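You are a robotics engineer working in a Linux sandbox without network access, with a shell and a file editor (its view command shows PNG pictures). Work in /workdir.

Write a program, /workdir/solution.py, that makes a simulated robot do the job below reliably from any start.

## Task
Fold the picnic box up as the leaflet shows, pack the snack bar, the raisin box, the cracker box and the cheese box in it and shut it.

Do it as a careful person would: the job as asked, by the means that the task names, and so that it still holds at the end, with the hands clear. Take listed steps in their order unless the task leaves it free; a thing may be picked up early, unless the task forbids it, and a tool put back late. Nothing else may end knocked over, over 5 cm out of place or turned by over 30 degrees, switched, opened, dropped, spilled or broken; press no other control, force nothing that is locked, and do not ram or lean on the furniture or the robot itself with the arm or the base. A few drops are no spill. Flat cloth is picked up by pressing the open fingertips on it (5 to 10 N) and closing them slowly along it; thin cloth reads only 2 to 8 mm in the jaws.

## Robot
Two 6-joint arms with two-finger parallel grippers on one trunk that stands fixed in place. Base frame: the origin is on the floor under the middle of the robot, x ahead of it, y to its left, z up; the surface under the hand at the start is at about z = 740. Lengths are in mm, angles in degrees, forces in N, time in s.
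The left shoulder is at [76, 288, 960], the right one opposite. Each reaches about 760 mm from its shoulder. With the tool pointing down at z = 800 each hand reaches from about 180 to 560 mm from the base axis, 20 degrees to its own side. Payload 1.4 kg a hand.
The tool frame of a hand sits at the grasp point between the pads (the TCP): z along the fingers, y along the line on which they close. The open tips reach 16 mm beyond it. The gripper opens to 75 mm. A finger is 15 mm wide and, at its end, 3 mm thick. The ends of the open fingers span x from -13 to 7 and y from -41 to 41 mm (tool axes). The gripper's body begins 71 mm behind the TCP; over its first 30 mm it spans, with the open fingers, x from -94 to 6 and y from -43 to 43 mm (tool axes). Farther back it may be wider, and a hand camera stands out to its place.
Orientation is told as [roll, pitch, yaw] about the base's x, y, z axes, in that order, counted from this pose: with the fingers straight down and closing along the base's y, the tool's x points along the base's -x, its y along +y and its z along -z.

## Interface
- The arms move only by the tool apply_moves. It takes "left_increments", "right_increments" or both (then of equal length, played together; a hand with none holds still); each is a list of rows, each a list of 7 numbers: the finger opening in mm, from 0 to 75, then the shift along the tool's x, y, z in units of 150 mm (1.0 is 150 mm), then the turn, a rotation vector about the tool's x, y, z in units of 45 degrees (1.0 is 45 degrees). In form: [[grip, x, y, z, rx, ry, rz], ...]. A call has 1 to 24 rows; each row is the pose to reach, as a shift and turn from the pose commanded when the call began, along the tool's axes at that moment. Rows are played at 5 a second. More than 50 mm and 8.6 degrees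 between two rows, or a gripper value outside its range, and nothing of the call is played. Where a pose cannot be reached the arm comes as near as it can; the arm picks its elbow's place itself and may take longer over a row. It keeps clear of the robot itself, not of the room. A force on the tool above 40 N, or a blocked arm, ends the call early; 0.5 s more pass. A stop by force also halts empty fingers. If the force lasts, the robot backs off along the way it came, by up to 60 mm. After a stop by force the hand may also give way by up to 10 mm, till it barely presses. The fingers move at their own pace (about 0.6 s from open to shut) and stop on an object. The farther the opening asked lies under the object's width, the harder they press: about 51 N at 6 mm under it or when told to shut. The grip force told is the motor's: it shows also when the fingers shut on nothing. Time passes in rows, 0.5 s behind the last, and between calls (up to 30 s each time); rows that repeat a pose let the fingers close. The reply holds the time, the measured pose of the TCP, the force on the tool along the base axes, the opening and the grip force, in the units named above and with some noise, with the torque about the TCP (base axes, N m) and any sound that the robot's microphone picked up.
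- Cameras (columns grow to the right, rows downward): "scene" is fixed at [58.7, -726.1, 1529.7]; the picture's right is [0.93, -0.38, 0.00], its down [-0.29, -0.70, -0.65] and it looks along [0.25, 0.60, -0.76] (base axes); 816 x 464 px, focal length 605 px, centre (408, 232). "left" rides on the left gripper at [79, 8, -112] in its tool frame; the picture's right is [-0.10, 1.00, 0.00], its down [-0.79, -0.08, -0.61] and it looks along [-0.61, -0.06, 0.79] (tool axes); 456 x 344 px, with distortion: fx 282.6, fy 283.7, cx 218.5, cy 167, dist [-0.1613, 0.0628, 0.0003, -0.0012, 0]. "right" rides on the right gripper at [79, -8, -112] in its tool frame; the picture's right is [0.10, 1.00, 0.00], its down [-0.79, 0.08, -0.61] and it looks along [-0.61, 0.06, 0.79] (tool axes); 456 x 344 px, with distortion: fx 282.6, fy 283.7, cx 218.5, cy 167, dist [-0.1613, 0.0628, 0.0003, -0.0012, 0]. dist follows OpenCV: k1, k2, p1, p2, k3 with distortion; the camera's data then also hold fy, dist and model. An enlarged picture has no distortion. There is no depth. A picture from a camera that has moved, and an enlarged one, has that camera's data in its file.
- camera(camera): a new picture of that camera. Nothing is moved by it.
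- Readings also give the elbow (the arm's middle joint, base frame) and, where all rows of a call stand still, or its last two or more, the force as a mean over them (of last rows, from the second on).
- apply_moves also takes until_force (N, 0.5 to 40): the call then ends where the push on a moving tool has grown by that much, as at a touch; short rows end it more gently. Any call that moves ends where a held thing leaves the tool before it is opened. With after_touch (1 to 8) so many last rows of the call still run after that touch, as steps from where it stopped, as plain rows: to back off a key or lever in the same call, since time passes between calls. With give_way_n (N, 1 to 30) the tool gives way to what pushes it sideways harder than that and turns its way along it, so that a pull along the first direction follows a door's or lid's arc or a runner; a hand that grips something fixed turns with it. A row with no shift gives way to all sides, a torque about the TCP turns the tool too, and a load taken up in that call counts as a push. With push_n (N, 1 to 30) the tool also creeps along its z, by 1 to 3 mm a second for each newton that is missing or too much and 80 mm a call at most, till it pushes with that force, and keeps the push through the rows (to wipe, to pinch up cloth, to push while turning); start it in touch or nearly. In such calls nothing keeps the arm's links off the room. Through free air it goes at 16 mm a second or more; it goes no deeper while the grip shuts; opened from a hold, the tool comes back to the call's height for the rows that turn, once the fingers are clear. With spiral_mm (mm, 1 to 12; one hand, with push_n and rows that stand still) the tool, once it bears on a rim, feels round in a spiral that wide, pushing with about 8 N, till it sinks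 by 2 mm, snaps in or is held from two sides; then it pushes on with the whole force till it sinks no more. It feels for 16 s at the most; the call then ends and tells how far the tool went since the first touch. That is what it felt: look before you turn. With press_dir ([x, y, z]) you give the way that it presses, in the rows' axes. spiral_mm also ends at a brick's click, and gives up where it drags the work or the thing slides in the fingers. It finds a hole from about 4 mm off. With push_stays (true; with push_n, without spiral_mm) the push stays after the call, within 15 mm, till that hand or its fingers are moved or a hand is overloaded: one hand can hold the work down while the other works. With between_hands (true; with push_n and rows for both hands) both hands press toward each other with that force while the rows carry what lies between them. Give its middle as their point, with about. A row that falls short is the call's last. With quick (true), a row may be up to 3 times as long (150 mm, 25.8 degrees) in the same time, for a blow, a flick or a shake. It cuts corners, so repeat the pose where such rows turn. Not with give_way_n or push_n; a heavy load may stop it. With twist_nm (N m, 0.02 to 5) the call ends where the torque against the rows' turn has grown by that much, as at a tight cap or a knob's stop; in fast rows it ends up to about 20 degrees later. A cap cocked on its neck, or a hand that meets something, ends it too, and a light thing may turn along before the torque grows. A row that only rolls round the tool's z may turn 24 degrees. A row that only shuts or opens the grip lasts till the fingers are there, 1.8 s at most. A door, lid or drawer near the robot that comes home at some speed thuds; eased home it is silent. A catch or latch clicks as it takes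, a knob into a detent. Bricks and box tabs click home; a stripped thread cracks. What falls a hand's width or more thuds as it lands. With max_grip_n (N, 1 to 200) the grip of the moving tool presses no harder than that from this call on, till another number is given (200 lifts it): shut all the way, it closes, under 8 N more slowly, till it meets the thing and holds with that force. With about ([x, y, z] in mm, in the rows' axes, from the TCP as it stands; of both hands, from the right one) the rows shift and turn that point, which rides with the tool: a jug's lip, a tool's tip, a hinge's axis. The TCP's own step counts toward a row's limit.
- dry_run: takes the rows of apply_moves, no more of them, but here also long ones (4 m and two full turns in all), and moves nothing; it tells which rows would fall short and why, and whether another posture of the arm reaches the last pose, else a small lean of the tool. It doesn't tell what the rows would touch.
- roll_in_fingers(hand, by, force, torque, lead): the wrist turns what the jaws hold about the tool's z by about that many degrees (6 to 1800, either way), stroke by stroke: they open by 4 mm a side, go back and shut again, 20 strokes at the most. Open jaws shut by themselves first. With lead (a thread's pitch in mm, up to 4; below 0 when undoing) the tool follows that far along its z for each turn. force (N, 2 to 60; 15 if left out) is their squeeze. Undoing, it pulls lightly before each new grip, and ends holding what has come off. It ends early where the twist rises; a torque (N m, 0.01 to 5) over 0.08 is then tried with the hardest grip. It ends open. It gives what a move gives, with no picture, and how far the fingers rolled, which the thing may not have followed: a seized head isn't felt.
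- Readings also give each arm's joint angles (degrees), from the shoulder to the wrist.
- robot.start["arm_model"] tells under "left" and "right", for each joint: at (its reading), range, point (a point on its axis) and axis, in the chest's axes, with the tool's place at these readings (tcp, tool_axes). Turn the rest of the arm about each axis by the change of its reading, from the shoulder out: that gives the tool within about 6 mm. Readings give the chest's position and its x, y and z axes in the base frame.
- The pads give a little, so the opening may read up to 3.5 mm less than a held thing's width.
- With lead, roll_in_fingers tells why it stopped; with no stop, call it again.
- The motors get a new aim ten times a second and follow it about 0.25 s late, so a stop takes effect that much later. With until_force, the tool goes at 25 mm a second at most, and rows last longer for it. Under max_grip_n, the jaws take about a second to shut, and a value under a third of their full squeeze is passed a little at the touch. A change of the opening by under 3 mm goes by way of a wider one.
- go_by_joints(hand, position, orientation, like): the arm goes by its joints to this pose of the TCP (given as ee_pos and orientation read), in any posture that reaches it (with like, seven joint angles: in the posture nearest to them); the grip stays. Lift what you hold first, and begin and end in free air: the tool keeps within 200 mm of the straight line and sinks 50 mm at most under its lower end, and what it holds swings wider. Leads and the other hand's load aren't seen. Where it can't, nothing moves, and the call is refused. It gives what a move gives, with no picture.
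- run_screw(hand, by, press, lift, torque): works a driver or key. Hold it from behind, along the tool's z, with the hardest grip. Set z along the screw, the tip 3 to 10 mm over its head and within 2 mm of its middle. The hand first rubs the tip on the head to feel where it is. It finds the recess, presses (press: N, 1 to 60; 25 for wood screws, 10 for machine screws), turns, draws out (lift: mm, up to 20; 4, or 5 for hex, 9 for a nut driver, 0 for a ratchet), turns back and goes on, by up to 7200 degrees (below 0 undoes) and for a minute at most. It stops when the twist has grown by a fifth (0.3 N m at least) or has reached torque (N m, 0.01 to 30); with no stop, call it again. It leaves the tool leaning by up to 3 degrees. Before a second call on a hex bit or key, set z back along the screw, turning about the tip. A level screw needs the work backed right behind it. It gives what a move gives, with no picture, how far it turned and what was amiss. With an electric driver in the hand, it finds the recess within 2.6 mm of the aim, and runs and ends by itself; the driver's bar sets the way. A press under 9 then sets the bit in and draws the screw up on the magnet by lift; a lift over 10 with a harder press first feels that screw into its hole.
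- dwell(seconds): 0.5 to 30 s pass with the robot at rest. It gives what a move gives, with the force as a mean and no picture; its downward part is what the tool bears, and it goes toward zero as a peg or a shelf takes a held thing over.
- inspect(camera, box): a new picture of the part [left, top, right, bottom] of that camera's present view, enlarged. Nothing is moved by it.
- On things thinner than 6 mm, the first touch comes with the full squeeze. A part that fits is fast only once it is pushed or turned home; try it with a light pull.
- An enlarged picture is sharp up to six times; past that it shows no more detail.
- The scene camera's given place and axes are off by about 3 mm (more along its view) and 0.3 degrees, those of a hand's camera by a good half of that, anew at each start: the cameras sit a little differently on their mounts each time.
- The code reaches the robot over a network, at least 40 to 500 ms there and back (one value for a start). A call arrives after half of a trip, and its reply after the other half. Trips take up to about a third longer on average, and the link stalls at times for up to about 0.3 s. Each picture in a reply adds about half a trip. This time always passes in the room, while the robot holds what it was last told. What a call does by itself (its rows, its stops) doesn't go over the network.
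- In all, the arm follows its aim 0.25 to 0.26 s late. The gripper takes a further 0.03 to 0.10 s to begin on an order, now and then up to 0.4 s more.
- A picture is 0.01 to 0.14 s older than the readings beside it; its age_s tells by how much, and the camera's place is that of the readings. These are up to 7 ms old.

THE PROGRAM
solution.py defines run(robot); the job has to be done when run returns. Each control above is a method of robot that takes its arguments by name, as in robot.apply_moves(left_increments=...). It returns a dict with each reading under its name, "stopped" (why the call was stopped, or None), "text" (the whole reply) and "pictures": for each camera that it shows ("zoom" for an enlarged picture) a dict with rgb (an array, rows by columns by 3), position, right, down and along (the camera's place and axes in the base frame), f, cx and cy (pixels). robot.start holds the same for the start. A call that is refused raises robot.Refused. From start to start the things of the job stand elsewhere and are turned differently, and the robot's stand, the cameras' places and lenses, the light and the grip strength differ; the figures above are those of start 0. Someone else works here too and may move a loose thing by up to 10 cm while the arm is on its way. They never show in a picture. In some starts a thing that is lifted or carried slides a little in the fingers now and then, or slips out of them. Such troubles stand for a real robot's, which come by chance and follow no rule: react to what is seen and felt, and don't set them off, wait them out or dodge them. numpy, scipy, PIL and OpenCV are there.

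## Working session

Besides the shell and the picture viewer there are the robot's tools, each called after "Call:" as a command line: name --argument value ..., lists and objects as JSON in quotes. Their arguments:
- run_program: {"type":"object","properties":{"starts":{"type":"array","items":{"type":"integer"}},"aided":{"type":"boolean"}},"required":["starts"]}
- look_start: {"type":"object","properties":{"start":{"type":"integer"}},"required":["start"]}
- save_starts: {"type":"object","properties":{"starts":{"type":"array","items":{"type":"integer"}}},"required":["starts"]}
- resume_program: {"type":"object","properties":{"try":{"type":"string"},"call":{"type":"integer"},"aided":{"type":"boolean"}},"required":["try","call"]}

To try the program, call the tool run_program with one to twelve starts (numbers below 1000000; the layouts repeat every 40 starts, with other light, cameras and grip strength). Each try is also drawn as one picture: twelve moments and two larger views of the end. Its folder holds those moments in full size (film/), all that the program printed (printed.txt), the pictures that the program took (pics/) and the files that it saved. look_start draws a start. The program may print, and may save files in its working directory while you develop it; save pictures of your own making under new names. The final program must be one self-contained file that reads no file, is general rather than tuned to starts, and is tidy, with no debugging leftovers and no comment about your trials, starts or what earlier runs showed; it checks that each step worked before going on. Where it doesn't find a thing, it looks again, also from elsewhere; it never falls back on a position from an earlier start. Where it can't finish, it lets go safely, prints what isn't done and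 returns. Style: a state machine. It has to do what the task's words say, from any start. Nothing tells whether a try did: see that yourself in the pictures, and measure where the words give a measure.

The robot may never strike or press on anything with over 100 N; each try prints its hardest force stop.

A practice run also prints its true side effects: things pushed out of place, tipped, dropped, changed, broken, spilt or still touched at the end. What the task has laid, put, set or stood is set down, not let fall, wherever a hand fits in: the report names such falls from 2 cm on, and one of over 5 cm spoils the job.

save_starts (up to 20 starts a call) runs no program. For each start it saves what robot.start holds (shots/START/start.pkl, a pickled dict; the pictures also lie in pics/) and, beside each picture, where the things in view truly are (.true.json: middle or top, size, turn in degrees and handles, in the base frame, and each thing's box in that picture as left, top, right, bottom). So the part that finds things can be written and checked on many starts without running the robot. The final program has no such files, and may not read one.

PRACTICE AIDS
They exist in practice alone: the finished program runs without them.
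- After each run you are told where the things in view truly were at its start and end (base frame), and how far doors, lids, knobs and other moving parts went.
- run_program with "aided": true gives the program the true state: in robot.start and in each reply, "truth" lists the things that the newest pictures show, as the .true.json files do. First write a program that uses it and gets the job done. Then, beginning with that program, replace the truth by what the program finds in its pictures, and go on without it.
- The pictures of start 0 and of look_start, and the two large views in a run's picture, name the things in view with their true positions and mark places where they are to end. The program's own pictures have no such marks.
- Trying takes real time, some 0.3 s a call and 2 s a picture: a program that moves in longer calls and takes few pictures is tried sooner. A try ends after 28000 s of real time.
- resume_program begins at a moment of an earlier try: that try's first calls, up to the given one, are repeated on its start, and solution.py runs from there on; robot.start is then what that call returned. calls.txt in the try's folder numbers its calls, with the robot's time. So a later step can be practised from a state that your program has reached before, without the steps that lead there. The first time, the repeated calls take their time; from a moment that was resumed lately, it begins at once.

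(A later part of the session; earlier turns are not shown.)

Call:
run_program --starts '[5000,5001,5002,5003,5004,5005,5006,5007,5008,5009,5010,5011]'

```text
start 5000: the program ran to its end; ended at 853 s after 427 calls; force stops 0; side effects: none; picture: runs/074_start5000/film.png
truly, at the start (base frame, mm): picnic box middle [345.0, -52.0, 741.0], turned -88.0 degrees; snack bar middle [372.0, 305.0, 750.0], turned 10.0 degrees; picnic box inside top [349.0, -52.0, 743.0], turned -88.0 degrees; raisin box middle [223.0, 159.0, 768.0], turned -116.0 degrees; cracker box middle [448.0, -316.0, 768.0], turned -113.0 degrees; cheese box middle [322.0, -456.0, 765.0], turned -31.0 degrees; picnic box left outer wall middle [341.0, 88.0, 741.0], turned to 0.0 degrees (shut 90.0, open 0.0); picnic box left wall top middle [340.0, 123.0, 741.0], turned to 0.0 degrees (shut 90.0, open 0.0); picnic box left inner wall middle [339.0, 157.0, 741.0], turned to 0.0 degrees (shut 90.0, open 0.0); picnic box left front ear middle [245.0, 80.0, 741.0], turned to -0.0 degrees (shut 90.0, open 0.0); picnic box left back ear middle [438.0, 86.0, 741.0], turned to 0.0 degrees (shut 90.0, open 0.0); picnic box front wall middle [248.0, -55.0, 741.0], turned to 0.0 degrees (shut 90.0, open 0.0); picnic box right front ear middle [253.0, -189.0, 741.0], turned to -0.0 degrees (shut 90.0, open 0.0); picnic box right outer wall middle [349.0, -192.0, 741.0], turned to 0.0 degrees (shut 90.0, open 0.0); picnic box back wall middle [443.0, -49.0, 741.0], turned to -0.0 degrees (shut 90.0, open 0.0); picnic box right wall top middle [350.0, -227.0, 741.0], turned to 0.0 degrees (shut 90.0, open 0.0)
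truly, at the end (base frame, mm): picnic box middle [415.0, 5.0, 741.0], turned -85.0 degrees; picnic box left wall top middle [407.0, 110.0, 805.0], turned to 86.4 degrees (shut 90.0, open 0.0); picnic box right wall top middle [423.0, -99.0, 804.0], turned to 92.9 degrees (shut 90.0, open 0.0); picnic box right front ear middle [385.0, -102.0, 774.0], turned to 89.6 degrees (shut 90.0, open 0.0); picnic box left outer wall middle [406.0, 114.0, 773.0], turned to 89.6 degrees (shut 90.0, open 0.0); picnic box left front ear middle [368.0, 107.0, 774.0], turned to 89.6 degrees (shut 90.0, open 0.0); picnic box left lid wing middle [407.0, 102.0, 779.0], turned to 89.9 degrees (shut 90.0, open 0.0); picnic box left inner wall middle [407.0, 107.0, 774.0], turned to 92.9 degrees (shut 90.0, open 0.0); picnic box right outer wall middle [423.0, -103.0, 773.0], turned to 89.6 degrees (shut 90.0, open 0.0); picnic box right lid wing middle [422.0, -91.0, 779.0], turned to 90.6 degrees (shut 90.0, open 0.0); picnic box right inner wall middle [423.0, -96.0, 773.0], turned to 86.4 degrees (shut 90.0, open 0.0); picnic box lid middle [415.0, 5.0, 802.0], turned to 90.8 degrees (shut 90.0, open 0.0); picnic box front wall middle [347.0, 0.0, 773.0], turned to 86.4 degrees (shut 90.0, open 0.0); picnic box tuck flap middle [351.0, 0.0, 772.0], turned to 88.7 degrees (shut 90.0, open 0.0); picnic box back wall middle [481.0, 11.0, 773.0], turned to 91.2 degrees (shut 90.0, open 0.0); leaflet middle [765.0, -117.0, 873.0], turned -87.0 degrees
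truly, parts that move: picnic box left outer wall turns from 90 (shut) to 0 (open) degrees: 0 at the start, -0.1 to 90 on the way, 89.6 at the end; picnic box left wall top turns from 90 (shut) to 0 (open) degrees: 0 at the start, 0 to 98.2 on the way, 86.4 at the end; picnic box left inner wall turns from 90 (shut) to 0 (open) degrees: 0 at the start, 0 to 108.5 on the way, 92.9 at the end; picnic box left front ear turns from 90 (shut) to 0 (open) degrees: -0 at the start, -0 to 156.1 on the way, 89.6 at the end; picnic box left back ear turns from 90 (shut) to 0 (open) degrees: 0 at the start, -39 to 146.8 on the way, 89.6 at the end; picnic box front wall turns from 90 (shut) to 0 (open) degrees: 0 at the start, 0 to 125.9 on the way, 86.4 at the end; picnic box right front ear turns from 90 (shut) to 0 (open) degrees: -0 at the start, -22.7 to 153.8 on the way, 89.6 at the end; picnic box right outer wall turns from 90 (shut) to 0 (open) degrees: 0 at the start, -0.1 to 90.3 on the way, 89.6 at the end
Trying to pack the snacks: a move was cut short, stopped in row 1 (left hand): the held thing left the tool; the commanded pose is now the measured one.
Trying to pack the snacks: a move was cut short, out of reach.
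The box is folded, packed and shut.

start 5001: the program ran to its end; ended at 759 s after 365 calls; force stops 0; side effects: none; picture: runs/074_start5001/film.png
truly, at the start (base frame, mm): picnic box middle [413.0, -72.0, 741.0], turned -82.0 degrees; snack bar middle [599.0, 194.0, 750.0], turned 44.0 degrees; picnic box inside top [417.0, -72.0, 743.0], turned -82.0 degrees; raisin box middle [457.0, 222.0, 768.0], turned 170.0 degrees; cracker box middle [688.0, -383.0, 768.0], turned 108.0 degrees; cheese box middle [700.0, -243.0, 765.0], turned 167.0 degrees; picnic box right front ear middle [335.0, -219.0, 741.0], turned to -0.0 degrees (shut 90.0, open 0.0); picnic box right outer wall middle [432.0, -211.0, 741.0], turned to 0.0 degrees (shut 90.0, open 0.0); picnic box right wall top middle [437.0, -246.0, 741.0], turned to 0.0 degrees (shut 90.0, open 0.0); picnic box right inner wall middle [441.0, -280.0, 741.0], turned to 0.0 degrees (shut 90.0, open 0.0); picnic box front wall middle [317.0, -85.0, 741.0], turned to 0.0 degrees (shut 90.0, open 0.0); picnic box right back ear middle [527.0, -193.0, 741.0], turned to 0.0 degrees (shut 90.0, open 0.0); picnic box back wall middle [511.0, -59.0, 741.0], turned to -0.0 degrees (shut 90.0, open 0.0); picnic box left front ear middle [300.0, 48.0, 741.0], turned to -0.0 degrees (shut 90.0, open 0.0); picnic box left outer wall middle [395.0, 66.0, 741.0], turned to 0.0 degrees (shut 90.0, open 0.0); picnic box right lid wing middle [624.0, -166.0, 741.0], turned to 0.0 degrees (shut 90.0, open 0.0)
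truly, at the end (base frame, mm): picnic box left wall top middle [389.0, 108.0, 804.0], turned to 92.0 degrees (shut 90.0, open 0.0); picnic box right wall top middle [405.0, -102.0, 804.0], turned to 92.0 degrees (shut 90.0, open 0.0); picnic box right front ear middle [366.0, -105.0, 774.0], turned to 89.6 degrees (shut 90.0, open 0.0); picnic box left outer wall middle [389.0, 111.0, 773.0], turned to 89.6 degrees (shut 90.0, open 0.0); picnic box left front ear middle [350.0, 105.0, 774.0], turned to 89.6 degrees (shut 90.0, open 0.0); picnic box right outer wall middle [405.0, -105.0, 773.0], turned to 89.6 degrees (shut 90.0, open 0.0); picnic box left lid wing middle [389.0, 99.0, 779.0], turned to 90.9 degrees (shut 90.0, open 0.0); picnic box right lid wing middle [403.0, -93.0, 779.0], turned to 90.6 degrees (shut 90.0, open 0.0); picnic box left inner wall middle [389.0, 104.0, 773.0], turned to 87.3 degrees (shut 90.0, open 0.0); picnic box right inner wall middle [404.0, -98.0, 773.0], turned to 87.3 degrees (shut 90.0, open 0.0); picnic box lid middle [397.0, 3.0, 802.0], turned to 90.8 degrees (shut 90.0, open 0.0); picnic box front wall middle [328.0, -2.0, 773.0], turned to 85.8 degrees (shut 90.0, open 0.0); picnic box tuck flap middle [333.0, -2.0, 772.0], turned to 88.7 degrees (shut 90.0, open 0.0); picnic box back wall middle [463.0, 8.0, 773.0], turned to 91.2 degrees (shut 90.0, open 0.0)
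truly, parts that move: picnic box right front ear turns from 90 (shut) to 0 (open) degrees: -0 at the start, -22.9 to 156.3 on the way, 89.6 at the end; picnic box right outer wall turns from 90 (shut) to 0 (open) degrees: 0 at the start, -0.1 to 90.4 on the way, 89.6 at the end; picnic box right wall top turns from 90 (shut) to 0 (open) degrees: 0 at the start, 0 to 98.1 on the way, 92 at the end; picnic box right inner wall turns from 90 (shut) to 0 (open) degrees: 0 at the start, -0.2 to 111.2 on the way, 87.3 at the end; picnic box front wall turns from 90 (shut) to 0 (open) degrees: 0 at the start, 0 to 126.4 on the way, 85.8 at the end; picnic box right back ear turns from 90 (shut) to 0 (open) degrees: 0 at the start, -39.8 to 145.8 on the way, 89.6 at the end; picnic box back wall turns from 90 (shut) to 0 (open) degrees: -0 at the start, -0 to 150.9 on the way, 91.2 at the end; picnic box left front ear turns from 90 (shut) to 0 (open) degrees: -0 at the start, -0 to 152.5 on the way, 89.6 at the end
The box is folded, packed and shut.

start 5002: the program ran to its end; ended at 820 s after 376 calls; force stops 0; side effects: none; picture: runs/074_start5002/film.png
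truly, at the start (base frame, mm): picnic box middle [272.0, -73.0, 741.0], turned -74.0 degrees; snack bar middle [488.0, 252.0, 750.0], turned 180.0 degrees; picnic box inside top [276.0, -72.0, 743.0], turned -74.0 degrees; raisin box middle [289.0, 212.0, 768.0], turned -23.0 degrees; cracker box middle [453.0, -418.0, 768.0], turned 97.0 degrees; cheese box middle [639.0, -221.0, 765.0], turned -39.0 degrees; picnic box left outer wall middle [233.0, 61.0, 741.0], turned to 0.0 degrees (shut 90.0, open 0.0); picnic box left wall top middle [223.0, 95.0, 741.0], turned to 0.0 degrees (shut 90.0, open 0.0); picnic box left back ear middle [327.0, 83.0, 741.0], turned to 0.0 degrees (shut 90.0, open 0.0); picnic box left inner wall middle [214.0, 128.0, 741.0], turned to 0.0 degrees (shut 90.0, open 0.0); picnic box left front ear middle [141.0, 29.0, 741.0], turned to -0.0 degrees (shut 90.0, open 0.0); picnic box right outer wall middle [311.0, -208.0, 741.0], turned to 0.0 degrees (shut 90.0, open 0.0); picnic box back wall middle [366.0, -46.0, 741.0], turned to -0.0 degrees (shut 90.0, open 0.0); picnic box right wall top middle [320.0, -241.0, 741.0], turned to 0.0 degrees (shut 90.0, open 0.0); picnic box right back ear middle [402.0, -176.0, 741.0], turned to 0.0 degrees (shut 90.0, open 0.0); picnic box right front ear middle [216.0, -230.0, 741.0], turned to -0.0 degrees (shut 90.0, open 0.0)
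truly, at the end (base frame, mm): picnic box middle [401.0, 11.0, 741.0], turned -84.0 degrees; picnic box left wall top middle [390.0, 115.0, 804.0], turned to 92.5 degrees (shut 90.0, open 0.0); picnic box right wall top middle [411.0, -94.0, 804.0], turned to 93.3 degrees (shut 90.0, open 0.0); picnic box right front ear middle [373.0, -98.0, 773.0], turned to 89.6 degrees (shut 90.0, open 0.0); picnic box left outer wall middle [390.0, 119.0, 773.0], turned to 89.6 degrees (shut 90.0, open 0.0); picnic box left front ear middle [352.0, 111.0, 773.0], turned to 89.6 degrees (shut 90.0, open 0.0); picnic box left lid wing middle [391.0, 106.0, 779.0], turned to 91.8 degrees (shut 90.0, open 0.0); picnic box left inner wall middle [390.0, 112.0, 773.0], turned to 86.8 degrees (shut 90.0, open 0.0); picnic box right outer wall middle [412.0, -97.0, 773.0], turned to 89.6 degrees (shut 90.0, open 0.0); picnic box right lid wing middle [410.0, -86.0, 779.0], turned to 90.7 degrees (shut 90.0, open 0.0); picnic box right inner wall middle [411.0, -90.0, 773.0], turned to 86.1 degrees (shut 90.0, open 0.0); picnic box lid middle [401.0, 11.0, 802.0], turned to 90.9 degrees (shut 90.0, open 0.0); picnic box front wall middle [333.0, 4.0, 773.0], turned to 86.9 degrees (shut 90.0, open 0.0); picnic box tuck flap middle [337.0, 4.0, 772.0], turned to 88.7 degrees (shut 90.0, open 0.0); picnic box back wall middle [466.0, 17.0, 773.0], turned to 91.2 degrees (shut 90.0, open 0.0); leaflet middle [801.0, -94.0, 873.0], turned -86.0 degrees
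truly, parts that move: picnic box left outer wall turns from 90 (shut) to 0 (open) degrees: 0 at the start, -0.1 to 90.4 on the way, 89.6 at the end; picnic box left wall top turns from 90 (shut) to 0 (open) degrees: 0 at the start, 0 to 98.1 on the way, 92.5 at the end; picnic box left back ear turns from 90 (shut) to 0 (open) degrees: 0 at the start, -39.3 to 150.3 on the way, 89.6 at the end; picnic box left inner wall turns from 90 (shut) to 0 (open) degrees: 0 at the start, 0 to 111 on the way, 86.8 at the end; picnic box left front ear turns from 90 (shut) to 0 (open) degrees: -0 at the start, -0 to 156 on the way, 89.6 at the end; picnic box right outer wall turns from 90 (shut) to 0 (open) degrees: 0 at the start, -0.1 to 90.4 on the way, 89.6 at the end; picnic box back wall turns from 90 (shut) to 0 (open) degrees: -0 at the start, -0 to 151.7 on the way, 91.2 at the end; picnic box right wall top turns from 90 (shut) to 0 (open) degrees: 0 at the start, 0 to 98.1 on the way, 93.3 at the end
The box is folded, packed and shut.

start 5003: the program ran to its end; ended at 263 s after 146 calls; force stops 0; side effects: none; picture: runs/074_start5003/film.png
truly, at the start (base frame, mm): picnic box middle [419.0, -28.0, 741.0], turned -73.0 degrees; snack bar middle [501.0, 261.0, 750.0], turned 12.0 degrees; picnic box inside top [423.0, -27.0, 743.0], turned -73.0 degrees; raisin box middle [751.0, 246.0, 768.0], turned -17.0 degrees; cracker box middle [728.0, -106.0, 768.0], turned 53.0 degrees; cheese box middle [333.0, -249.0, 765.0], turned -10.0 degrees; picnic box front wall middle [326.0, -57.0, 741.0], turned to 0.0 degrees (shut 90.0, open 0.0); picnic box right front ear middle [367.0, -185.0, 741.0], turned to -0.0 degrees (shut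 90.0, open 0.0); picnic box right outer wall middle [461.0, -162.0, 741.0], turned to 0.0 degrees (shut 90.0, open 0.0); picnic box right wall top middle [471.0, -195.0, 741.0], turned to 0.0 degrees (shut 90.0, open 0.0); picnic box left front ear middle [287.0, 72.0, 741.0], turned to -0.0 degrees (shut 90.0, open 0.0); picnic box right inner wall middle [481.0, -228.0, 741.0], turned to 0.0 degrees (shut 90.0, open 0.0); picnic box left outer wall middle [378.0, 106.0, 741.0], turned to 0.0 degrees (shut 90.0, open 0.0); picnic box back wall middle [513.0, 1.0, 741.0], turned to -0.0 degrees (shut 90.0, open 0.0); picnic box right back ear middle [551.0, -128.0, 741.0], turned to 0.0 degrees (shut 90.0, open 0.0); picnic box left wall top middle [368.0, 139.0, 741.0], turned to 0.0 degrees (shut 90.0, open 0.0)
truly, at the end (base frame, mm): picnic box middle [419.0, -28.0, 741.0], turned -73.0 degrees; snack bar middle [496.0, 457.0, 750.0], turned 15.0 degrees; picnic box inside top [423.0, -27.0, 743.0], turned -73.0 degrees; raisin box middle [751.0, 246.0, 768.0], turned -17.0 degrees; cracker box middle [728.0, -106.0, 768.0], turned 53.0 degrees; cheese box middle [494.0, -465.0, 765.0], turned -15.0 degrees; picnic box right front ear middle [367.0, -185.0, 741.0], turned to -0.0 degrees (shut 90.0, open 0.0); picnic box left inner wall middle [358.0, 172.0, 741.0], turned to 0.0 degrees (shut 90.0, open 0.0); picnic box right inner wall middle [481.0, -228.0, 741.0], turned to 0.0 degrees (shut 90.0, open 0.0); picnic box right wall top middle [471.0, -195.0, 741.0], turned to 0.0 degrees (shut 90.0, open 0.0); picnic box left wall top middle [368.0, 139.0, 741.0], turned to 0.0 degrees (shut 90.0, open 0.0); picnic box right outer wall middle [461.0, -162.0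, 741.0], turned to 0.0 degrees (shut 90.0, open 0.0); picnic box left outer wall middle [378.0, 106.0, 741.0], turned to 0.0 degrees (shut 90.0, open 0.0); picnic box left back ear middle [472.0, 129.0, 741.0], turned to 0.0 degrees (shut 90.0, open 0.0); picnic box left front ear middle [287.0, 72.0, 741.0], turned to -0.0 degrees (shut 90.0, open 0.0); picnic box front wall middle [326.0, -57.0, 741.0], turned to 0.0 degrees (shut 90.0, open 0.0)
truly, parts that move: picnic box front wall turns from 90 (shut) to 0 (open) degrees: 0 at the start, 0 to 0 on the way, 0 at the end; picnic box right front ear turns from 90 (shut) to 0 (open) degrees: -0 at the start, -0 to -0 on the way, -0 at the end; picnic box right outer wall turns from 90 (shut) to 0 (open) degrees: 0 at the start, 0 to 0 on the way, 0 at the end; picnic box right wall top turns from 90 (shut) to 0 (open) degrees: 0 at the start, 0 to 0 on the way, 0 at the end; picnic box left front ear turns from 90 (shut) to 0 (open) degrees: -0 at the start, -0 to -0 on the way, -0 at the end; picnic box right inner wall turns from 90 (shut) to 0 (open) degrees: 0 at the start, 0 to 0 on the way, 0 at the end; picnic box left outer wall turns from 90 (shut) to 0 (open) degrees: 0 at the start, 0 to 0 on the way, 0 at the end; picnic box back wall turns from 90 (shut) to 0 (open) degrees: -0 at the start, -0 to -0 on the way, -0 at the end
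Trying to move the snacks out of the way: the cracker box is gone.
Trying to move the snacks out of the way: the cracker box is gone.
Trying to move the snacks out of the way: the cracker box is gone.
Trying to move the snacks out of the way: the cracker box is gone.
Trying to move the snacks out of the way: the cracker box is gone.
Trying to move the snacks out of the way: the cracker box is gone.
Not done: move the snacks out of the way; fold up the back wall; fold up the front wall; fold in the left ears; fold in the right ears; roll over the right side wall; roll over the left side wall; pack the snacks; fold in the lid's right wing; fold in the lid's left wing; fold the tuck flap; lower the lid; shut the lid.

start 5004: the program ran to its end; ended at 277 s after 192 calls; force stops 0; side effects: none; picture: runs/074_start5004/film.png
truly, at the start (base frame, mm): picnic box middle [355.0, -108.0, 741.0], turned -70.0 degrees; snack bar middle [362.0, 203.0, 750.0], turned -167.0 degrees; picnic box inside top [359.0, -107.0, 743.0], turned -70.0 degrees; raisin box middle [524.0, 173.0, 768.0], turned 163.0 degrees; cracker box middle [618.0, -226.0, 768.0], turned -87.0 degrees; cheese box middle [447.0, -384.0, 765.0], turned -121.0 degrees; picnic box right front ear middle [309.0, -268.0, 741.0], turned to -0.0 degrees (shut 90.0, open 0.0); picnic box right outer wall middle [402.0, -240.0, 741.0], turned to 0.0 degrees (shut 90.0, open 0.0); picnic box right wall top middle [414.0, -273.0, 741.0], turned to 0.0 degrees (shut 90.0, open 0.0); picnic box front wall middle [263.0, -141.0, 741.0], turned to 0.0 degrees (shut 90.0, open 0.0); picnic box left inner wall middle [285.0, 89.0, 741.0], turned to 0.0 degrees (shut 90.0, open 0.0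); picnic box left wall top middle [297.0, 56.0, 741.0], turned to 0.0 degrees (shut 90.0, open 0.0); picnic box right inner wall middle [425.0, -306.0, 741.0], turned to 0.0 degrees (shut 90.0, open 0.0); picnic box left outer wall middle [308.0, 23.0, 741.0], turned to 0.0 degrees (shut 90.0, open 0.0); picnic box left front ear middle [219.0, -14.0, 741.0], turned to -0.0 degrees (shut 90.0, open 0.0); picnic box right back ear middle [492.0, -203.0, 741.0], turned to 0.0 degrees (shut 90.0, open 0.0)
truly, at the end (base frame, mm): picnic box middle [355.0, -108.0, 741.0], turned -70.0 degrees; picnic box inside top [359.0, -107.0, 743.0], turned -70.0 degrees; raisin box middle [524.0, 173.0, 768.0], turned 163.0 degrees; cracker box middle [618.0, -226.0, 768.0], turned -87.0 degrees; cheese box middle [447.0, -384.0, 765.0], turned -121.0 degrees; picnic box right inner wall middle [425.0, -306.0, 741.0], turned to 0.0 degrees (shut 90.0, open 0.0); picnic box right front ear middle [309.0, -268.0, 741.0], turned to -0.0 degrees (shut 90.0, open 0.0); picnic box right wall top middle [414.0, -273.0, 741.0], turned to 0.0 degrees (shut 90.0, open 0.0); picnic box right outer wall middle [402.0, -240.0, 741.0], turned to 0.0 degrees (shut 90.0, open 0.0); picnic box right back ear middle [492.0, -203.0, 741.0], turned to 0.0 degrees (shut 90.0, open 0.0); picnic box front wall middle [263.0, -141.0, 741.0], turned to 0.0 degrees (shut 90.0, open 0.0); picnic box right lid wing middle [580.0, -156.0, 741.0], turned to 0.0 degrees (shut 90.0, open 0.0); picnic box back wall middle [448.0, -76.0, 741.0], turned to -0.0 degrees (shut 90.0, open 0.0); picnic box left back ear middle [401.0, 51.0, 741.0], turned to 0.0 degrees (shut 90.0, open 0.0)
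truly, parts that move: picnic box right front ear turns from 90 (shut) to 0 (open) degrees: -0 at the start, -0 to -0 on the way, -0 at the end; picnic box right outer wall turns from 90 (shut) to 0 (open) degrees: 0 at the start, 0 to 0 on the way, 0 at the end; picnic box right wall top turns from 90 (shut) to 0 (open) degrees: 0 at the start, 0 to 0 on the way, 0 at the end; picnic box front wall turns from 90 (shut) to 0 (open) degrees: 0 at the start, 0 to 0 on the way, 0 at the end; picnic box left inner wall turns from 90 (shut) to 0 (open) degrees: 0 at the start, 0 to 0 on the way, 0 at the end; picnic box left wall top turns from 90 (shut) to 0 (open) degrees: 0 at the start, 0 to 0 on the way, 0 at the end; picnic box right inner wall turns from 90 (shut) to 0 (open) degrees: 0 at the start, 0 to 0 on the way, 0 at the end; picnic box left outer wall turns from 90 (shut) to 0 (open) degrees: 0 at the start, 0 to 0 on the way, 0 at the end
Trying to find the blank: the pictures of the blank disagree.
Trying to find the blank: the pictures of the blank disagree.
Trying to find the blank: the pictures of the blank disagree.
Trying to find the blank: the pictures of the blank disagree.
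Trying to find the blank: the pictures of the blank disagree.
Trying to find the blank: the pictures of the blank disagree.
Not done: find the blank; move the snacks out of the way; fold up the back wall; fold up the front wall; fold in the left ears; fold in the right ears; roll over the right side wall; roll over the left side wall; pack the snacks; fold in the lid's right wing; fold in the lid's left wing; fold the tuck flap; lower the lid; shut the lid.

start 5005: the program ran to its end; ended at 769 s after 363 calls; force stops 0; side effects: none; picture: runs/074_start5005/film.png
truly, at the start (base frame, mm): picnic box middle [338.0, -83.0, 741.0], turned -63.0 degrees; snack bar middle [324.0, 325.0, 750.0], turned -10.0 degrees; picnic box inside top [341.0, -81.0, 743.0], turned -63.0 degrees; raisin box middle [404.0, 186.0, 768.0], turned 83.0 degrees; cracker box middle [325.0, -341.0, 768.0], turned -151.0 degrees; cheese box middle [317.0, -470.0, 765.0], turned -150.0 degrees; picnic box left outer wall middle [273.0, 42.0, 741.0], turned to 0.0 degrees (shut 90.0, open 0.0); picnic box left wall top middle [257.0, 73.0, 741.0], turned to 0.0 degrees (shut 90.0, open 0.0); picnic box left inner wall middle [241.0, 103.0, 741.0], turned to 0.0 degrees (shut 90.0, open 0.0); picnic box left front ear middle [190.0, -8.0, 741.0], turned to -0.0 degrees (shut 90.0, open 0.0); picnic box left back ear middle [361.0, 82.0, 741.0], turned to 0.0 degrees (shut 90.0, open 0.0); picnic box right front ear middle [314.0, -247.0, 741.0], turned to -0.0 degrees (shut 90.0, open 0.0); picnic box right outer wall middle [402.0, -207.0, 741.0], turned to 0.0 degrees (shut 90.0, open 0.0); picnic box front wall middle [251.0, -128.0, 741.0], turned to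 0.0 degrees (shut 90.0, open 0.0); picnic box right wall top middle [418.0, -238.0, 741.0], turned to 0.0 degrees (shut 90.0, open 0.0); picnic box back wall middle [425.0, -37.0, 741.0], turned to -0.0 degrees (shut 90.0, open 0.0)
truly, at the end (base frame, mm): picnic box middle [416.0, 8.0, 741.0], turned -84.0 degrees; picnic box left wall top middle [405.0, 113.0, 804.0], turned to 91.7 degrees (shut 90.0, open 0.0); picnic box right wall top middle [427.0, -96.0, 804.0], turned to 93.2 degrees (shut 90.0, open 0.0); picnic box right front ear middle [388.0, -100.0, 774.0], turned to 89.5 degrees (shut 90.0, open 0.0); picnic box left front ear middle [366.0, 109.0, 774.0], turned to 89.5 degrees (shut 90.0, open 0.0); picnic box left outer wall middle [404.0, 116.0, 773.0], turned to 89.6 degrees (shut 90.0, open 0.0); picnic box left lid wing middle [405.0, 104.0, 779.0], turned to 90.9 degrees (shut 90.0, open 0.0); picnic box left inner wall middle [405.0, 109.0, 773.0], turned to 87.6 degrees (shut 90.0, open 0.0); picnic box right outer wall middle [427.0, -100.0, 773.0], turned to 89.6 degrees (shut 90.0, open 0.0); picnic box right lid wing middle [426.0, -88.0, 779.0], turned to 89.9 degrees (shut 90.0, open 0.0); picnic box right inner wall middle [427.0, -92.0, 773.0], turned to 86.1 degrees (shut 90.0, open 0.0); picnic box lid middle [416.0, 8.0, 802.0], turned to 90.8 degrees (shut 90.0, open 0.0); picnic box front wall middle [347.0, 1.0, 773.0], turned to 85.2 degrees (shut 90.0, open 0.0); picnic box tuck flap middle [352.0, 2.0, 772.0], turned to 88.6 degrees (shut 90.0, open 0.0); picnic box back wall middle [481.0, 15.0, 773.0], turned to 91.2 degrees (shut 90.0, open 0.0); leaflet middle [793.0, -52.0, 873.0], turned -99.0 degrees
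truly, parts that move: picnic box left outer wall turns from 90 (shut) to 0 (open) degrees: 0 at the start, -0.4 to 90.4 on the way, 89.6 at the end; picnic box left wall top turns from 90 (shut) to 0 (open) degrees: 0 at the start, 0 to 98.2 on the way, 91.7 at the end; picnic box left inner wall turns from 90 (shut) to 0 (open) degrees: 0 at the start, 0 to 109.4 on the way, 87.6 at the end; picnic box left front ear turns from 90 (shut) to 0 (open) degrees: -0 at the start, -0 to 152.5 on the way, 89.5 at the end; picnic box left back ear turns from 90 (shut) to 0 (open) degrees: 0 at the start, -38.8 to 150.5 on the way, 89.6 at the end; picnic box right front ear turns from 90 (shut) to 0 (open) degrees: -0 at the start, -22.8 to 151.8 on the way, 89.5 at the end; picnic box right outer wall turns from 90 (shut) to 0 (open) degrees: 0 at the start, -0.1 to 90.4 on the way, 89.6 at the end; picnic box front wall turns from 90 (shut) to 0 (open) degrees: 0 at the start, 0 to 126.5 on the way, 85.2 at the end
The box is folded, packed and shut.

start 5006: the program ran to its end; ended at 762 s after 371 calls; force stops 0; side effects: none; picture: runs/074_start5006/film.png
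truly, at the start (base frame, mm): picnic box middle [429.0, 63.0, 741.0], turned -72.0 degrees; snack bar middle [321.0, 367.0, 750.0], turned 157.0 degrees; picnic box inside top [433.0, 65.0, 743.0], turned -72.0 degrees; raisin box middle [437.0, 416.0, 768.0], turned -89.0 degrees; cracker box middle [524.0, -232.0, 768.0], turned -134.0 degrees; cheese box middle [655.0, -210.0, 765.0], turned -5.0 degrees; picnic box right front ear middle [378.0, -95.0, 741.0], turned to -0.0 degrees (shut 90.0, open 0.0); picnic box front wall middle [336.0, 33.0, 741.0], turned to 0.0 degrees (shut 90.0, open 0.0); picnic box right outer wall middle [472.0, -70.0, 741.0], turned to 0.0 degrees (shut 90.0, open 0.0); picnic box right wall top middle [483.0, -103.0, 741.0], turned to 0.0 degrees (shut 90.0, open 0.0); picnic box left inner wall middle [365.0, 262.0, 741.0], turned to 0.0 degrees (shut 90.0, open 0.0); picnic box left wall top middle [375.0, 230.0, 741.0], turned to 0.0 degrees (shut 90.0, open 0.0); picnic box right inner wall middle [493.0, -136.0, 741.0], turned to 0.0 degrees (shut 90.0, open 0.0); picnic box left front ear middle [296.0, 162.0, 741.0], turned to -0.0 degrees (shut 90.0, open 0.0); picnic box left outer wall middle [386.0, 197.0, 741.0], turned to 0.0 degrees (shut 90.0, open 0.0); picnic box left back ear middle [480.0, 221.0, 741.0], turned to 0.0 degrees (shut 90.0, open 0.0)
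truly, at the end (base frame, mm): picnic box middle [401.0, 6.0, 741.0], turned -86.0 degrees; picnic box left wall top middle [394.0, 111.0, 804.0], turned to 92.4 degrees (shut 90.0, open 0.0); picnic box right wall top middle [409.0, -98.0, 804.0], turned to 92.6 degrees (shut 90.0, open 0.0); picnic box right front ear middle [370.0, -101.0, 774.0], turned to 89.5 degrees (shut 90.0, open 0.0); picnic box left front ear middle [354.0, 108.0, 774.0], turned to 89.5 degrees (shut 90.0, open 0.0); picnic box left outer wall middle [393.0, 115.0, 773.0], turned to 89.6 degrees (shut 90.0, open 0.0); picnic box left lid wing middle [394.0, 103.0, 779.0], turned to 90.0 degrees (shut 90.0, open 0.0); picnic box right outer wall middle [410.0, -102.0, 773.0], turned to 89.6 degrees (shut 90.0, open 0.0); picnic box left inner wall middle [394.0, 108.0, 773.0], turned to 86.9 degrees (shut 90.0, open 0.0); picnic box right lid wing middle [408.0, -90.0, 779.0], turned to 90.5 degrees (shut 90.0, open 0.0); picnic box right inner wall middle [409.0, -95.0, 773.0], turned to 86.7 degrees (shut 90.0, open 0.0); picnic box lid middle [402.0, 6.0, 802.0], turned to 90.8 degrees (shut 90.0, open 0.0); picnic box front wall middle [332.0, 1.0, 773.0], turned to 85.1 degrees (shut 90.0, open 0.0); picnic box tuck flap middle [338.0, 2.0, 772.0], turned to 88.6 degrees (shut 90.0, open 0.0); picnic box back wall middle [467.0, 11.0, 773.0], turned to 91.2 degrees (shut 90.0, open 0.0)
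truly, parts that move: picnic box right front ear turns from 90 (shut) to 0 (open) degrees: -0 at the start, -22.7 to 154.2 on the way, 89.5 at the end; picnic box front wall turns from 90 (shut) to 0 (open) degrees: 0 at the start, 0 to 126.1 on the way, 85.1 at the end; picnic box right outer wall turns from 90 (shut) to 0 (open) degrees: 0 at the start, -0.1 to 90.4 on the way, 89.6 at the end; picnic box right wall top turns from 90 (shut) to 0 (open) degrees: 0 at the start, 0 to 98.1 on the way, 92.6 at the end; picnic box left inner wall turns from 90 (shut) to 0 (open) degrees: 0 at the start, 0 to 108.2 on the way, 86.9 at the end; picnic box left wall top turns from 90 (shut) to 0 (open) degrees: 0 at the start, 0 to 98.2 on the way, 92.4 at the end; picnic box right inner wall turns from 90 (shut) to 0 (open) degrees: 0 at the start, -0.1 to 105.6 on the way, 86.7 at the end; picnic box left front ear turns from 90 (shut) to 0 (open) degrees: -0 at the start, -0 to 153 on the way, 89.5 at the end
The box is folded, packed and shut.

start 5007: the program ran to its end; ended at 744 s after 356 calls; force stops 0; side effects: none; picture: runs/074_start5007/film.png
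truly, at the start (base frame, mm): picnic box middle [310.0, -39.0, 741.0], turned -79.0 degrees; snack bar middle [277.0, 290.0, 750.0], turned 3.0 degrees; picnic box inside top [314.0, -38.0, 743.0], turned -79.0 degrees; raisin box middle [478.0, 276.0, 768.0], turned 121.0 degrees; cracker box middle [398.0, -431.0, 768.0], turned 3.0 degrees; cheese box middle [507.0, -228.0, 765.0], turned 76.0 degrees; picnic box left outer wall middle [283.0, 98.0, 741.0], turned to 0.0 degrees (shut 90.0, open 0.0); picnic box left wall top middle [277.0, 133.0, 741.0], turned to 0.0 degrees (shut 90.0, open 0.0); picnic box left back ear middle [379.0, 112.0, 741.0], turned to 0.0 degrees (shut 90.0, open 0.0); picnic box left inner wall middle [270.0, 166.0, 741.0], turned to 0.0 degrees (shut 90.0, open 0.0); picnic box left front ear middle [189.0, 75.0, 741.0], turned to -0.0 degrees (shut 90.0, open 0.0); picnic box back wall middle [406.0, -20.0, 741.0], turned to -0.0 degrees (shut 90.0, open 0.0); picnic box left lid wing middle [480.0, 116.0, 741.0], turned to 0.0 degrees (shut 90.0, open 0.0); picnic box front wall middle [214.0, -57.0, 741.0], turned to 0.0 degrees (shut 90.0, open 0.0); picnic box lid middle [501.0, -2.0, 741.0], turned to -0.0 degrees (shut 90.0, open 0.0); picnic box right back ear middle [430.0, -153.0, 741.0], turned to 0.0 degrees (shut 90.0, open 0.0)
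truly, at the end (base frame, mm): picnic box right wall top middle [403.0, -99.0, 804.0], turned to 92.1 degrees (shut 90.0, open 0.0); picnic box left wall top middle [393.0, 111.0, 804.0], turned to 92.2 degrees (shut 90.0, open 0.0); picnic box left front ear middle [355.0, 109.0, 773.0], turned to 89.6 degrees (shut 90.0, open 0.0); picnic box right outer wall middle [404.0, -102.0, 773.0], turned to 89.6 degrees (shut 90.0, open 0.0); picnic box left outer wall middle [393.0, 115.0, 773.0], turned to 89.6 degrees (shut 90.0, open 0.0); picnic box right lid wing middle [403.0, -90.0, 779.0], turned to 92.1 degrees (shut 90.0, open 0.0); picnic box left lid wing middle [393.0, 103.0, 779.0], turned to 90.6 degrees (shut 90.0, open 0.0); picnic box right inner wall middle [403.0, -95.0, 773.0], turned to 87.2 degrees (shut 90.0, open 0.0); picnic box left inner wall middle [393.0, 108.0, 773.0], turned to 87.1 degrees (shut 90.0, open 0.0); picnic box lid middle [398.0, 6.0, 802.0], turned to 90.9 degrees (shut 90.0, open 0.0); picnic box front wall middle [330.0, 3.0, 773.0], turned to 86.9 degrees (shut 90.0, open 0.0); picnic box tuck flap middle [334.0, 3.0, 772.0], turned to 88.7 degrees (shut 90.0, open 0.0); picnic box back wall middle [464.0, 10.0, 773.0], turned to 91.2 degrees (shut 90.0, open 0.0); leaflet middle [781.0, -161.0, 873.0], turned -97.0 degrees
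truly, parts that move: picnic box left outer wall turns from 90 (shut) to 0 (open) degrees: 0 at the start, -0.3 to 90.4 on the way, 89.6 at the end; picnic box left wall top turns from 90 (shut) to 0 (open) degrees: 0 at the start, 0 to 98.3 on the way, 92.2 at the end; picnic box left back ear turns from 90 (shut) to 0 (open) degrees: 0 at the start, -39.1 to 151.3 on the way, 89.6 at the end; picnic box left inner wall turns from 90 (shut) to 0 (open) degrees: 0 at the start, 0 to 109.9 on the way, 87.1 at the end; picnic box left front ear turns from 90 (shut) to 0 (open) degrees: -0 at the start, -0 to 153.9 on the way, 89.6 at the end; picnic box back wall turns from 90 (shut) to 0 (open) degrees: -0 at the start, -0 to 151 on the way, 91.2 at the end; picnic box left lid wing turns from 90 (shut) to 0 (open) degrees: 0 at the start, 0 to 159 on the way, 90.6 at the end; picnic box front wall turns from 90 (shut) to 0 (open) degrees: 0 at the start, 0 to 127.2 on the way, 86.9 at the end
The box is folded, packed and shut.

start 5008: the program ran to its end; ended at 776 s after 398 calls; force stops 0; side effects: none; picture: runs/074_start5008/film.png
truly, at the start (base frame, mm): picnic box middle [326.0, 52.0, 741.0], turned -72.0 degrees; snack bar middle [343.0, 343.0, 750.0], turned -170.0 degrees; picnic box inside top [330.0, 54.0, 743.0], turned -72.0 degrees; raisin box middle [466.0, 348.0, 768.0], turned -145.0 degrees; cracker box middle [376.0, -285.0, 768.0], turned 130.0 degrees; cheese box middle [499.0, -131.0, 765.0], turned 22.0 degrees; picnic box right front ear middle [277.0, -106.0, 741.0], turned to -0.0 degrees (shut 90.0, open 0.0); picnic box front wall middle [233.0, 22.0, 741.0], turned to 0.0 degrees (shut 90.0,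 open 0.0); picnic box left back ear middle [375.0, 211.0, 741.0], turned to 0.0 degrees (shut 90.0, open 0.0); picnic box left outer wall middle [282.0, 185.0, 741.0], turned to 0.0 degrees (shut 90.0, open 0.0); picnic box right outer wall middle [370.0, -80.0, 741.0], turned to 0.0 degrees (shut 90.0, open 0.0); picnic box left wall top middle [271.0, 218.0, 741.0], turned to 0.0 degrees (shut 90.0, open 0.0); picnic box left inner wall middle [260.0, 251.0, 741.0], turned to 0.0 degrees (shut 90.0, open 0.0); picnic box right wall top middle [381.0, -114.0, 741.0], turned to 0.0 degrees (shut 90.0, open 0.0); picnic box right inner wall middle [392.0, -146.0, 741.0], turned to 0.0 degrees (shut 90.0, open 0.0); picnic box left lid wing middle [474.0, 228.0, 741.0], turned to 0.0 degrees (shut 90.0, open 0.0)
truly, at the end (base frame, mm): picnic box middle [413.0, -5.0, 741.0], turned -86.0 degrees; picnic box left wall top middle [405.0, 100.0, 805.0], turned to 84.7 degrees (shut 90.0, open 0.0); picnic box right wall top middle [421.0, -109.0, 804.0], turned to 91.9 degrees (shut 90.0, open 0.0); picnic box right front ear middle [383.0, -112.0, 774.0], turned to 89.6 degrees (shut 90.0, open 0.0); picnic box left front ear middle [366.0, 97.0, 774.0], turned to 89.6 degrees (shut 90.0, open 0.0); picnic box left outer wall middle [405.0, 104.0, 773.0], turned to 89.6 degrees (shut 90.0, open 0.0); picnic box left lid wing middle [405.0, 92.0, 779.0], turned to 90.8 degrees (shut 90.0, open 0.0); picnic box right outer wall middle [422.0, -113.0, 773.0], turned to 89.6 degrees (shut 90.0, open 0.0); picnic box left inner wall middle [405.0, 97.0, 774.0], turned to 94.6 degrees (shut 90.0, open 0.0); picnic box right lid wing middle [420.0, -100.0, 779.0], turned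 to 92.3 degrees (shut 90.0, open 0.0); picnic box right inner wall middle [421.0, -106.0, 773.0], turned to 87.4 degrees (shut 90.0, open 0.0); picnic box lid middle [413.0, -4.0, 802.0], turned to 90.9 degrees (shut 90.0, open 0.0); picnic box front wall middle [345.0, -10.0, 773.0], turned to 85.7 degrees (shut 90.0, open 0.0); picnic box tuck flap middle [349.0, -9.0, 772.0], turned to 88.7 degrees (shut 90.0, open 0.0); picnic box back wall middle [479.0, 1.0, 773.0], turned to 91.2 degrees (shut 90.0, open 0.0); leaflet middle [796.0, 71.0, 873.0], turned -87.0 degrees
truly, parts that move: picnic box right front ear turns from 90 (shut) to 0 (open) degrees: -0 at the start, -22.8 to 148 on the way, 89.6 at the end; picnic box front wall turns from 90 (shut) to 0 (open) degrees: 0 at the start, 0 to 126.5 on the way, 85.7 at the end; picnic box left back ear turns from 90 (shut) to 0 (open) degrees: 0 at the start, -39.4 to 149.6 on the way, 89.6 at the end; picnic box left outer wall turns from 90 (shut) to 0 (open) degrees: 0 at the start, -0.1 to 90.4 on the way, 89.6 at the end; picnic box right outer wall turns from 90 (shut) to 0 (open) degrees: 0 at the start, -0.1 to 90.2 on the way, 89.6 at the end; picnic box left wall top turns from 90 (shut) to 0 (open) degrees: 0 at the start, 0 to 88 on the way, 84.7 at the end; picnic box left inner wall turns from 90 (shut) to 0 (open) degrees: 0 at the start, 0 to 109.6 on the way, 94.6 at the end; picnic box right wall top turns from 90 (shut) to 0 (open) degrees: 0 at the start, 0 to 98.2 on the way, 91.9 at the end
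The box is folded, packed and shut.

start 5009: the program ran to its end; ended at 884 s after 398 calls; force stops 0; side effects: none; picture: runs/074_start5009/film.png
truly, at the start (base frame, mm): picnic box middle [432.0, 76.0, 741.0], turned -59.0 degrees; snack bar middle [391.0, 463.0, 750.0], turned 96.0 degrees; picnic box inside top [436.0, 78.0, 743.0], turned -59.0 degrees; raisin box middle [485.0, 342.0, 768.0], turned 97.0 degrees; cracker box middle [403.0, -179.0, 768.0], turned 88.0 degrees; cheese box middle [549.0, -211.0, 765.0], turned 8.0 degrees; picnic box right front ear middle [418.0, -89.0, 741.0], turned to -0.0 degrees (shut 90.0, open 0.0); picnic box front wall middle [348.0, 26.0, 741.0], turned to 0.0 degrees (shut 90.0, open 0.0); picnic box left inner wall middle [326.0, 256.0, 741.0], turned to 0.0 degrees (shut 90.0, open 0.0); picnic box left wall top middle [343.0, 226.0, 741.0], turned to 0.0 degrees (shut 90.0, open 0.0); picnic box left outer wall middle [361.0, 196.0, 741.0], turned to 0.0 degrees (shut 90.0, open 0.0); picnic box left front ear middle [280.0, 143.0, 741.0], turned to -0.0 degrees (shut 90.0, open 0.0); picnic box right outer wall middle [504.0, -45.0, 741.0], turned to 0.0 degrees (shut 90.0, open 0.0); picnic box right wall top middle [521.0, -75.0, 741.0], turned to 0.0 degrees (shut 90.0, open 0.0); picnic box left back ear middle [447.0, 241.0, 741.0], turned to 0.0 degrees (shut 90.0, open 0.0); picnic box right inner wall middle [539.0, -104.0, 741.0], turned to 0.0 degrees (shut 90.0, open 0.0)
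truly, at the end (base frame, mm): picnic box left wall top middle [435.0, 101.0, 804.0], turned to 93.2 degrees (shut 90.0, open 0.0); picnic box right wall top middle [447.0, -109.0, 804.0], turned to 91.8 degrees (shut 90.0, open 0.0); picnic box right front ear middle [409.0, -111.0, 773.0], turned to 89.6 degrees (shut 90.0, open 0.0); picnic box left front ear middle [397.0, 99.0, 773.0], turned to 89.6 degrees (shut 90.0, open 0.0); picnic box left outer wall middle [435.0, 104.0, 773.0], turned to 89.6 degrees (shut 90.0, open 0.0); picnic box left lid wing middle [435.0, 93.0, 779.0], turned to 90.0 degrees (shut 90.0, open 0.0); picnic box right outer wall middle [448.0, -112.0, 773.0], turned to 89.6 degrees (shut 90.0, open 0.0); picnic box left inner wall middle [436.0, 97.0, 773.0], turned to 86.2 degrees (shut 90.0, open 0.0); picnic box right lid wing middle [446.0, -100.0, 779.0], turned to 92.0 degrees (shut 90.0, open 0.0); picnic box right inner wall middle [447.0, -105.0, 773.0], turned to 87.5 degrees (shut 90.0, open 0.0); picnic box lid middle [442.0, -4.0, 802.0], turned to 90.8 degrees (shut 90.0, open 0.0); picnic box front wall middle [373.0, -8.0, 773.0], turned to 86.6 degrees (shut 90.0, open 0.0); picnic box tuck flap middle [377.0, -8.0, 772.0], turned to 88.7 degrees (shut 90.0, open 0.0); picnic box back wall middle [507.0, 0.0, 773.0], turned to 91.2 degrees (shut 90.0, open 0.0); leaflet middle [781.0, -38.0, 873.0], turned -109.0 degrees
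truly, parts that move: picnic box right front ear turns from 90 (shut) to 0 (open) degrees: -0 at the start, -22.7 to 155.1 on the way, 89.6 at the end; picnic box front wall turns from 90 (shut) to 0 (open) degrees: 0 at the start, 0 to 126.5 on the way, 86.6 at the end; picnic box left inner wall turns from 90 (shut) to 0 (open) degrees: 0 at the start, 0 to 111.6 on the way, 86.2 at the end; picnic box left wall top turns from 90 (shut) to 0 (open) degrees: 0 at the start, 0 to 98.2 on the way, 93.2 at the end; picnic box left outer wall turns from 90 (shut) to 0 (open) degrees: 0 at the start, -0.1 to 90.4 on the way, 89.6 at the end; picnic box left front ear turns from 90 (shut) to 0 (open) degrees: -0 at the start, -0 to 153.6 on the way, 89.6 at the end; picnic box right outer wall turns from 90 (shut) to 0 (open) degrees: 0 at the start, -0.1 to 90.4 on the way, 89.6 at the end; picnic box right wall top turns from 90 (shut) to 0 (open) degrees: 0 at the start, 0 to 98.1 on the way, 91.8 at the end
Trying to fold the tuck flap: it does not stay folded.
The box is folded, packed and shut.

start 5010: the program ran to its end; ended at 849 s after 429 calls; force stops 0; side effects: none; picture: runs/074_start5010/film.png
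truly, at the start (base frame, mm): picnic box middle [413.0, -29.0, 741.0], turned -107.0 degrees; snack bar middle [564.0, 259.0, 750.0], turned -160.0 degrees; picnic box inside top [417.0, -30.0, 743.0], turned -107.0 degrees; raisin box middle [319.0, 204.0, 768.0], turned 21.0 degrees; cracker box middle [587.0, -311.0, 768.0], turned 84.0 degrees; cheese box middle [390.0, -388.0, 765.0], turned -84.0 degrees; picnic box front wall middle [319.0, -1.0, 741.0], turned to 0.0 degrees (shut 90.0, open 0.0); picnic box left front ear middle [359.0, 128.0, 741.0], turned to -0.0 degrees (shut 90.0, open 0.0); picnic box right front ear middle [281.0, -130.0, 741.0], turned to -0.0 degrees (shut 90.0, open 0.0); picnic box left outer wall middle [453.0, 105.0, 741.0], turned to 0.0 degrees (shut 90.0, open 0.0); picnic box left wall top middle [463.0, 138.0, 741.0], turned to 0.0 degrees (shut 90.0, open 0.0); picnic box right outer wall middle [373.0, -163.0, 741.0], turned to 0.0 degrees (shut 90.0, open 0.0); picnic box left inner wall middle [473.0, 171.0, 741.0], turned to 0.0 degrees (shut 90.0, open 0.0); picnic box right wall top middle [363.0, -197.0, 741.0], turned to 0.0 degrees (shut 90.0, open 0.0); picnic box back wall middle [507.0, -57.0, 741.0], turned to -0.0 degrees (shut 90.0, open 0.0); picnic box left back ear middle [544.0, 72.0, 741.0], turned to 0.0 degrees (shut 90.0, open 0.0)
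truly, at the end (base frame, mm): picnic box left wall top middle [387.0, 107.0, 804.0], turned to 92.2 degrees (shut 90.0, open 0.0); picnic box right wall top middle [404.0, -103.0, 804.0], turned to 92.7 degrees (shut 90.0, open 0.0); picnic box left outer wall middle [387.0, 111.0, 773.0], turned to 89.6 degrees (shut 90.0, open 0.0); picnic box right outer wall middle [404.0, -106.0, 773.0], turned to 89.6 degrees (shut 90.0, open 0.0); picnic box left lid wing middle [387.0, 99.0, 779.0], turned to 91.0 degrees (shut 90.0, open 0.0); picnic box right lid wing middle [402.0, -95.0, 779.0], turned to 89.6 degrees (shut 90.0, open 0.0); picnic box left inner wall middle [387.0, 103.0, 773.0], turned to 87.1 degrees (shut 90.0, open 0.0); picnic box right inner wall middle [403.0, -99.0, 773.0], turned to 86.7 degrees (shut 90.0, open 0.0); picnic box lid middle [395.0, 2.0, 802.0], turned to 90.9 degrees (shut 90.0, open 0.0); picnic box front wall middle [328.0, -3.0, 773.0], turned to 89.1 degrees (shut 90.0, open 0.0); picnic box tuck flap middle [331.0, -3.0, 772.0], turned to 88.7 degrees (shut 90.0, open 0.0); picnic box back wall middle [461.0, 8.0, 773.0], turned to 91.2 degrees (shut 90.0, open 0.0)
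truly, parts that move: picnic box front wall turns from 90 (shut) to 0 (open) degrees: 0 at the start, 0 to 126.2 on the way, 89.1 at the end; picnic box left front ear turns from 90 (shut) to 0 (open) degrees: -0 at the start, -22.9 to 158.3 on the way, 89.6 at the end; picnic box right front ear turns from 90 (shut) to 0 (open) degrees: -0 at the start, -0 to 152 on the way, 89.6 at the end; picnic box left outer wall turns from 90 (shut) to 0 (open) degrees: 0 at the start, -0.4 to 90.4 on the way, 89.6 at the end; picnic box left wall top turns from 90 (shut) to 0 (open) degrees: 0 at the start, 0 to 98.2 on the way, 92.2 at the end; picnic box right outer wall turns from 90 (shut) to 0 (open) degrees: 0 at the start, -0.1 to 90.3 on the way, 89.6 at the end; picnic box left inner wall turns from 90 (shut) to 0 (open) degrees: 0 at the start, -0.2 to 110.5 on the way, 87.1 at the end; picnic box right wall top turns from 90 (shut) to 0 (open) degrees: 0 at the start, 0 to 94.9 on the way, 92.7 at the end
Trying to find the blank: the pictures of the blank disagree.
Trying to find the blank: the pictures of the blank disagree.
The box is folded, packed and shut.

start 5011: the program ran to its end; ended at 934 s after 400 calls; force stops 0; side effects: none; picture: runs/074_start5011/film.png
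truly, at the start (base frame, mm): picnic box middle [291.0, 38.0, 741.0], turned -88.0 degrees; snack bar middle [433.0, 392.0, 750.0], turned 48.0 degrees; picnic box inside top [295.0, 38.0, 743.0], turned -88.0 degrees; raisin box middle [462.0, 288.0, 768.0], turned -169.0 degrees; cracker box middle [368.0, -317.0, 768.0], turned 1.0 degrees; cheese box middle [343.0, -256.0, 765.0], turned -12.0 degrees; picnic box left outer wall middle [285.0, 178.0, 741.0], turned to 0.0 degrees (shut 90.0, open 0.0); picnic box left wall top middle [284.0, 213.0, 741.0], turned to 0.0 degrees (shut 90.0, open 0.0); picnic box left back ear middle [382.0, 177.0, 741.0], turned to 0.0 degrees (shut 90.0, open 0.0); picnic box left inner wall middle [282.0, 247.0, 741.0], turned to 0.0 degrees (shut 90.0, open 0.0); picnic box left front ear middle [189.0, 169.0, 741.0], turned to -0.0 degrees (shut 90.0, open 0.0); picnic box back wall middle [389.0, 42.0, 741.0], turned to -0.0 degrees (shut 90.0, open 0.0); picnic box front wall middle [193.0, 34.0, 741.0], turned to 0.0 degrees (shut 90.0, open 0.0); picnic box right outer wall middle [297.0, -102.0, 741.0], turned to 0.0 degrees (shut 90.0, open 0.0); picnic box right front ear middle [200.0, -101.0, 741.0], turned to -0.0 degrees (shut 90.0, open 0.0); picnic box right wall top middle [299.0, -137.0, 741.0], turned to 0.0 degrees (shut 90.0, open 0.0)
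truly, at the end (base frame, mm): picnic box right wall top middle [420.0, -104.0, 804.0], turned to 92.5 degrees (shut 90.0, open 0.0); picnic box left wall top middle [416.0, 106.0, 804.0], turned to 91.2 degrees (shut 90.0, open 0.0); picnic box right outer wall middle [420.0, -107.0, 773.0], turned to 89.6 degrees (shut 90.0, open 0.0); picnic box left outer wall middle [416.0, 110.0, 773.0], turned to 89.6 degrees (shut 90.0, open 0.0); picnic box right lid wing middle [420.0, -95.0, 779.0], turned to 90.7 degrees (shut 90.0, open 0.0); picnic box right inner wall middle [420.0, -100.0, 773.0], turned to 86.8 degrees (shut 90.0, open 0.0); picnic box left lid wing middle [416.0, 97.0, 779.0], turned to 92.2 degrees (shut 90.0, open 0.0); picnic box left inner wall middle [416.0, 103.0, 773.0], turned to 88.1 degrees (shut 90.0, open 0.0); picnic box lid middle [418.0, 1.0, 802.0], turned to 90.8 degrees (shut 90.0, open 0.0); picnic box front wall middle [350.0, 0.0, 773.0], turned to 87.3 degrees (shut 90.0, open 0.0); picnic box tuck flap middle [354.0, 0.0, 772.0], turned to 88.7 degrees (shut 90.0, open 0.0); picnic box back wall middle [484.0, 2.0, 773.0], turned to 91.2 degrees (shut 90.0, open 0.0)
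truly, parts that move: picnic box left outer wall turns from 90 (shut) to 0 (open) degrees: 0 at the start, -0.1 to 90.4 on the way, 89.6 at the end; picnic box left wall top turns from 90 (shut) to 0 (open) degrees: 0 at the start, 0 to 98.1 on the way, 91.2 at the end; picnic box left back ear turns from 90 (shut) to 0 (open) degrees: 0 at the start, -39.7 to 147.6 on the way, 89.6 at the end; picnic box left inner wall turns from 90 (shut) to 0 (open) degrees: 0 at the start, 0 to 109.7 on the way, 88.1 at the end; picnic box left front ear turns from 90 (shut) to 0 (open) degrees: -0 at the start, -0 to 151.5 on the way, 89.6 at the end; picnic box back wall turns from 90 (shut) to 0 (open) degrees: -0 at the start, -0 to 151.8 on the way, 91.2 at the end; picnic box front wall turns from 90 (shut) to 0 (open) degrees: 0 at the start, 0 to 126.4 on the way, 87.3 at the end; picnic box right outer wall turns from 90 (shut) to 0 (open) degrees: 0 at the start, -0.1 to 90.4 on the way, 89.6 at the end
Trying to shut the lid: a move was cut short, out of reach.
The box is folded, packed and shut.
```

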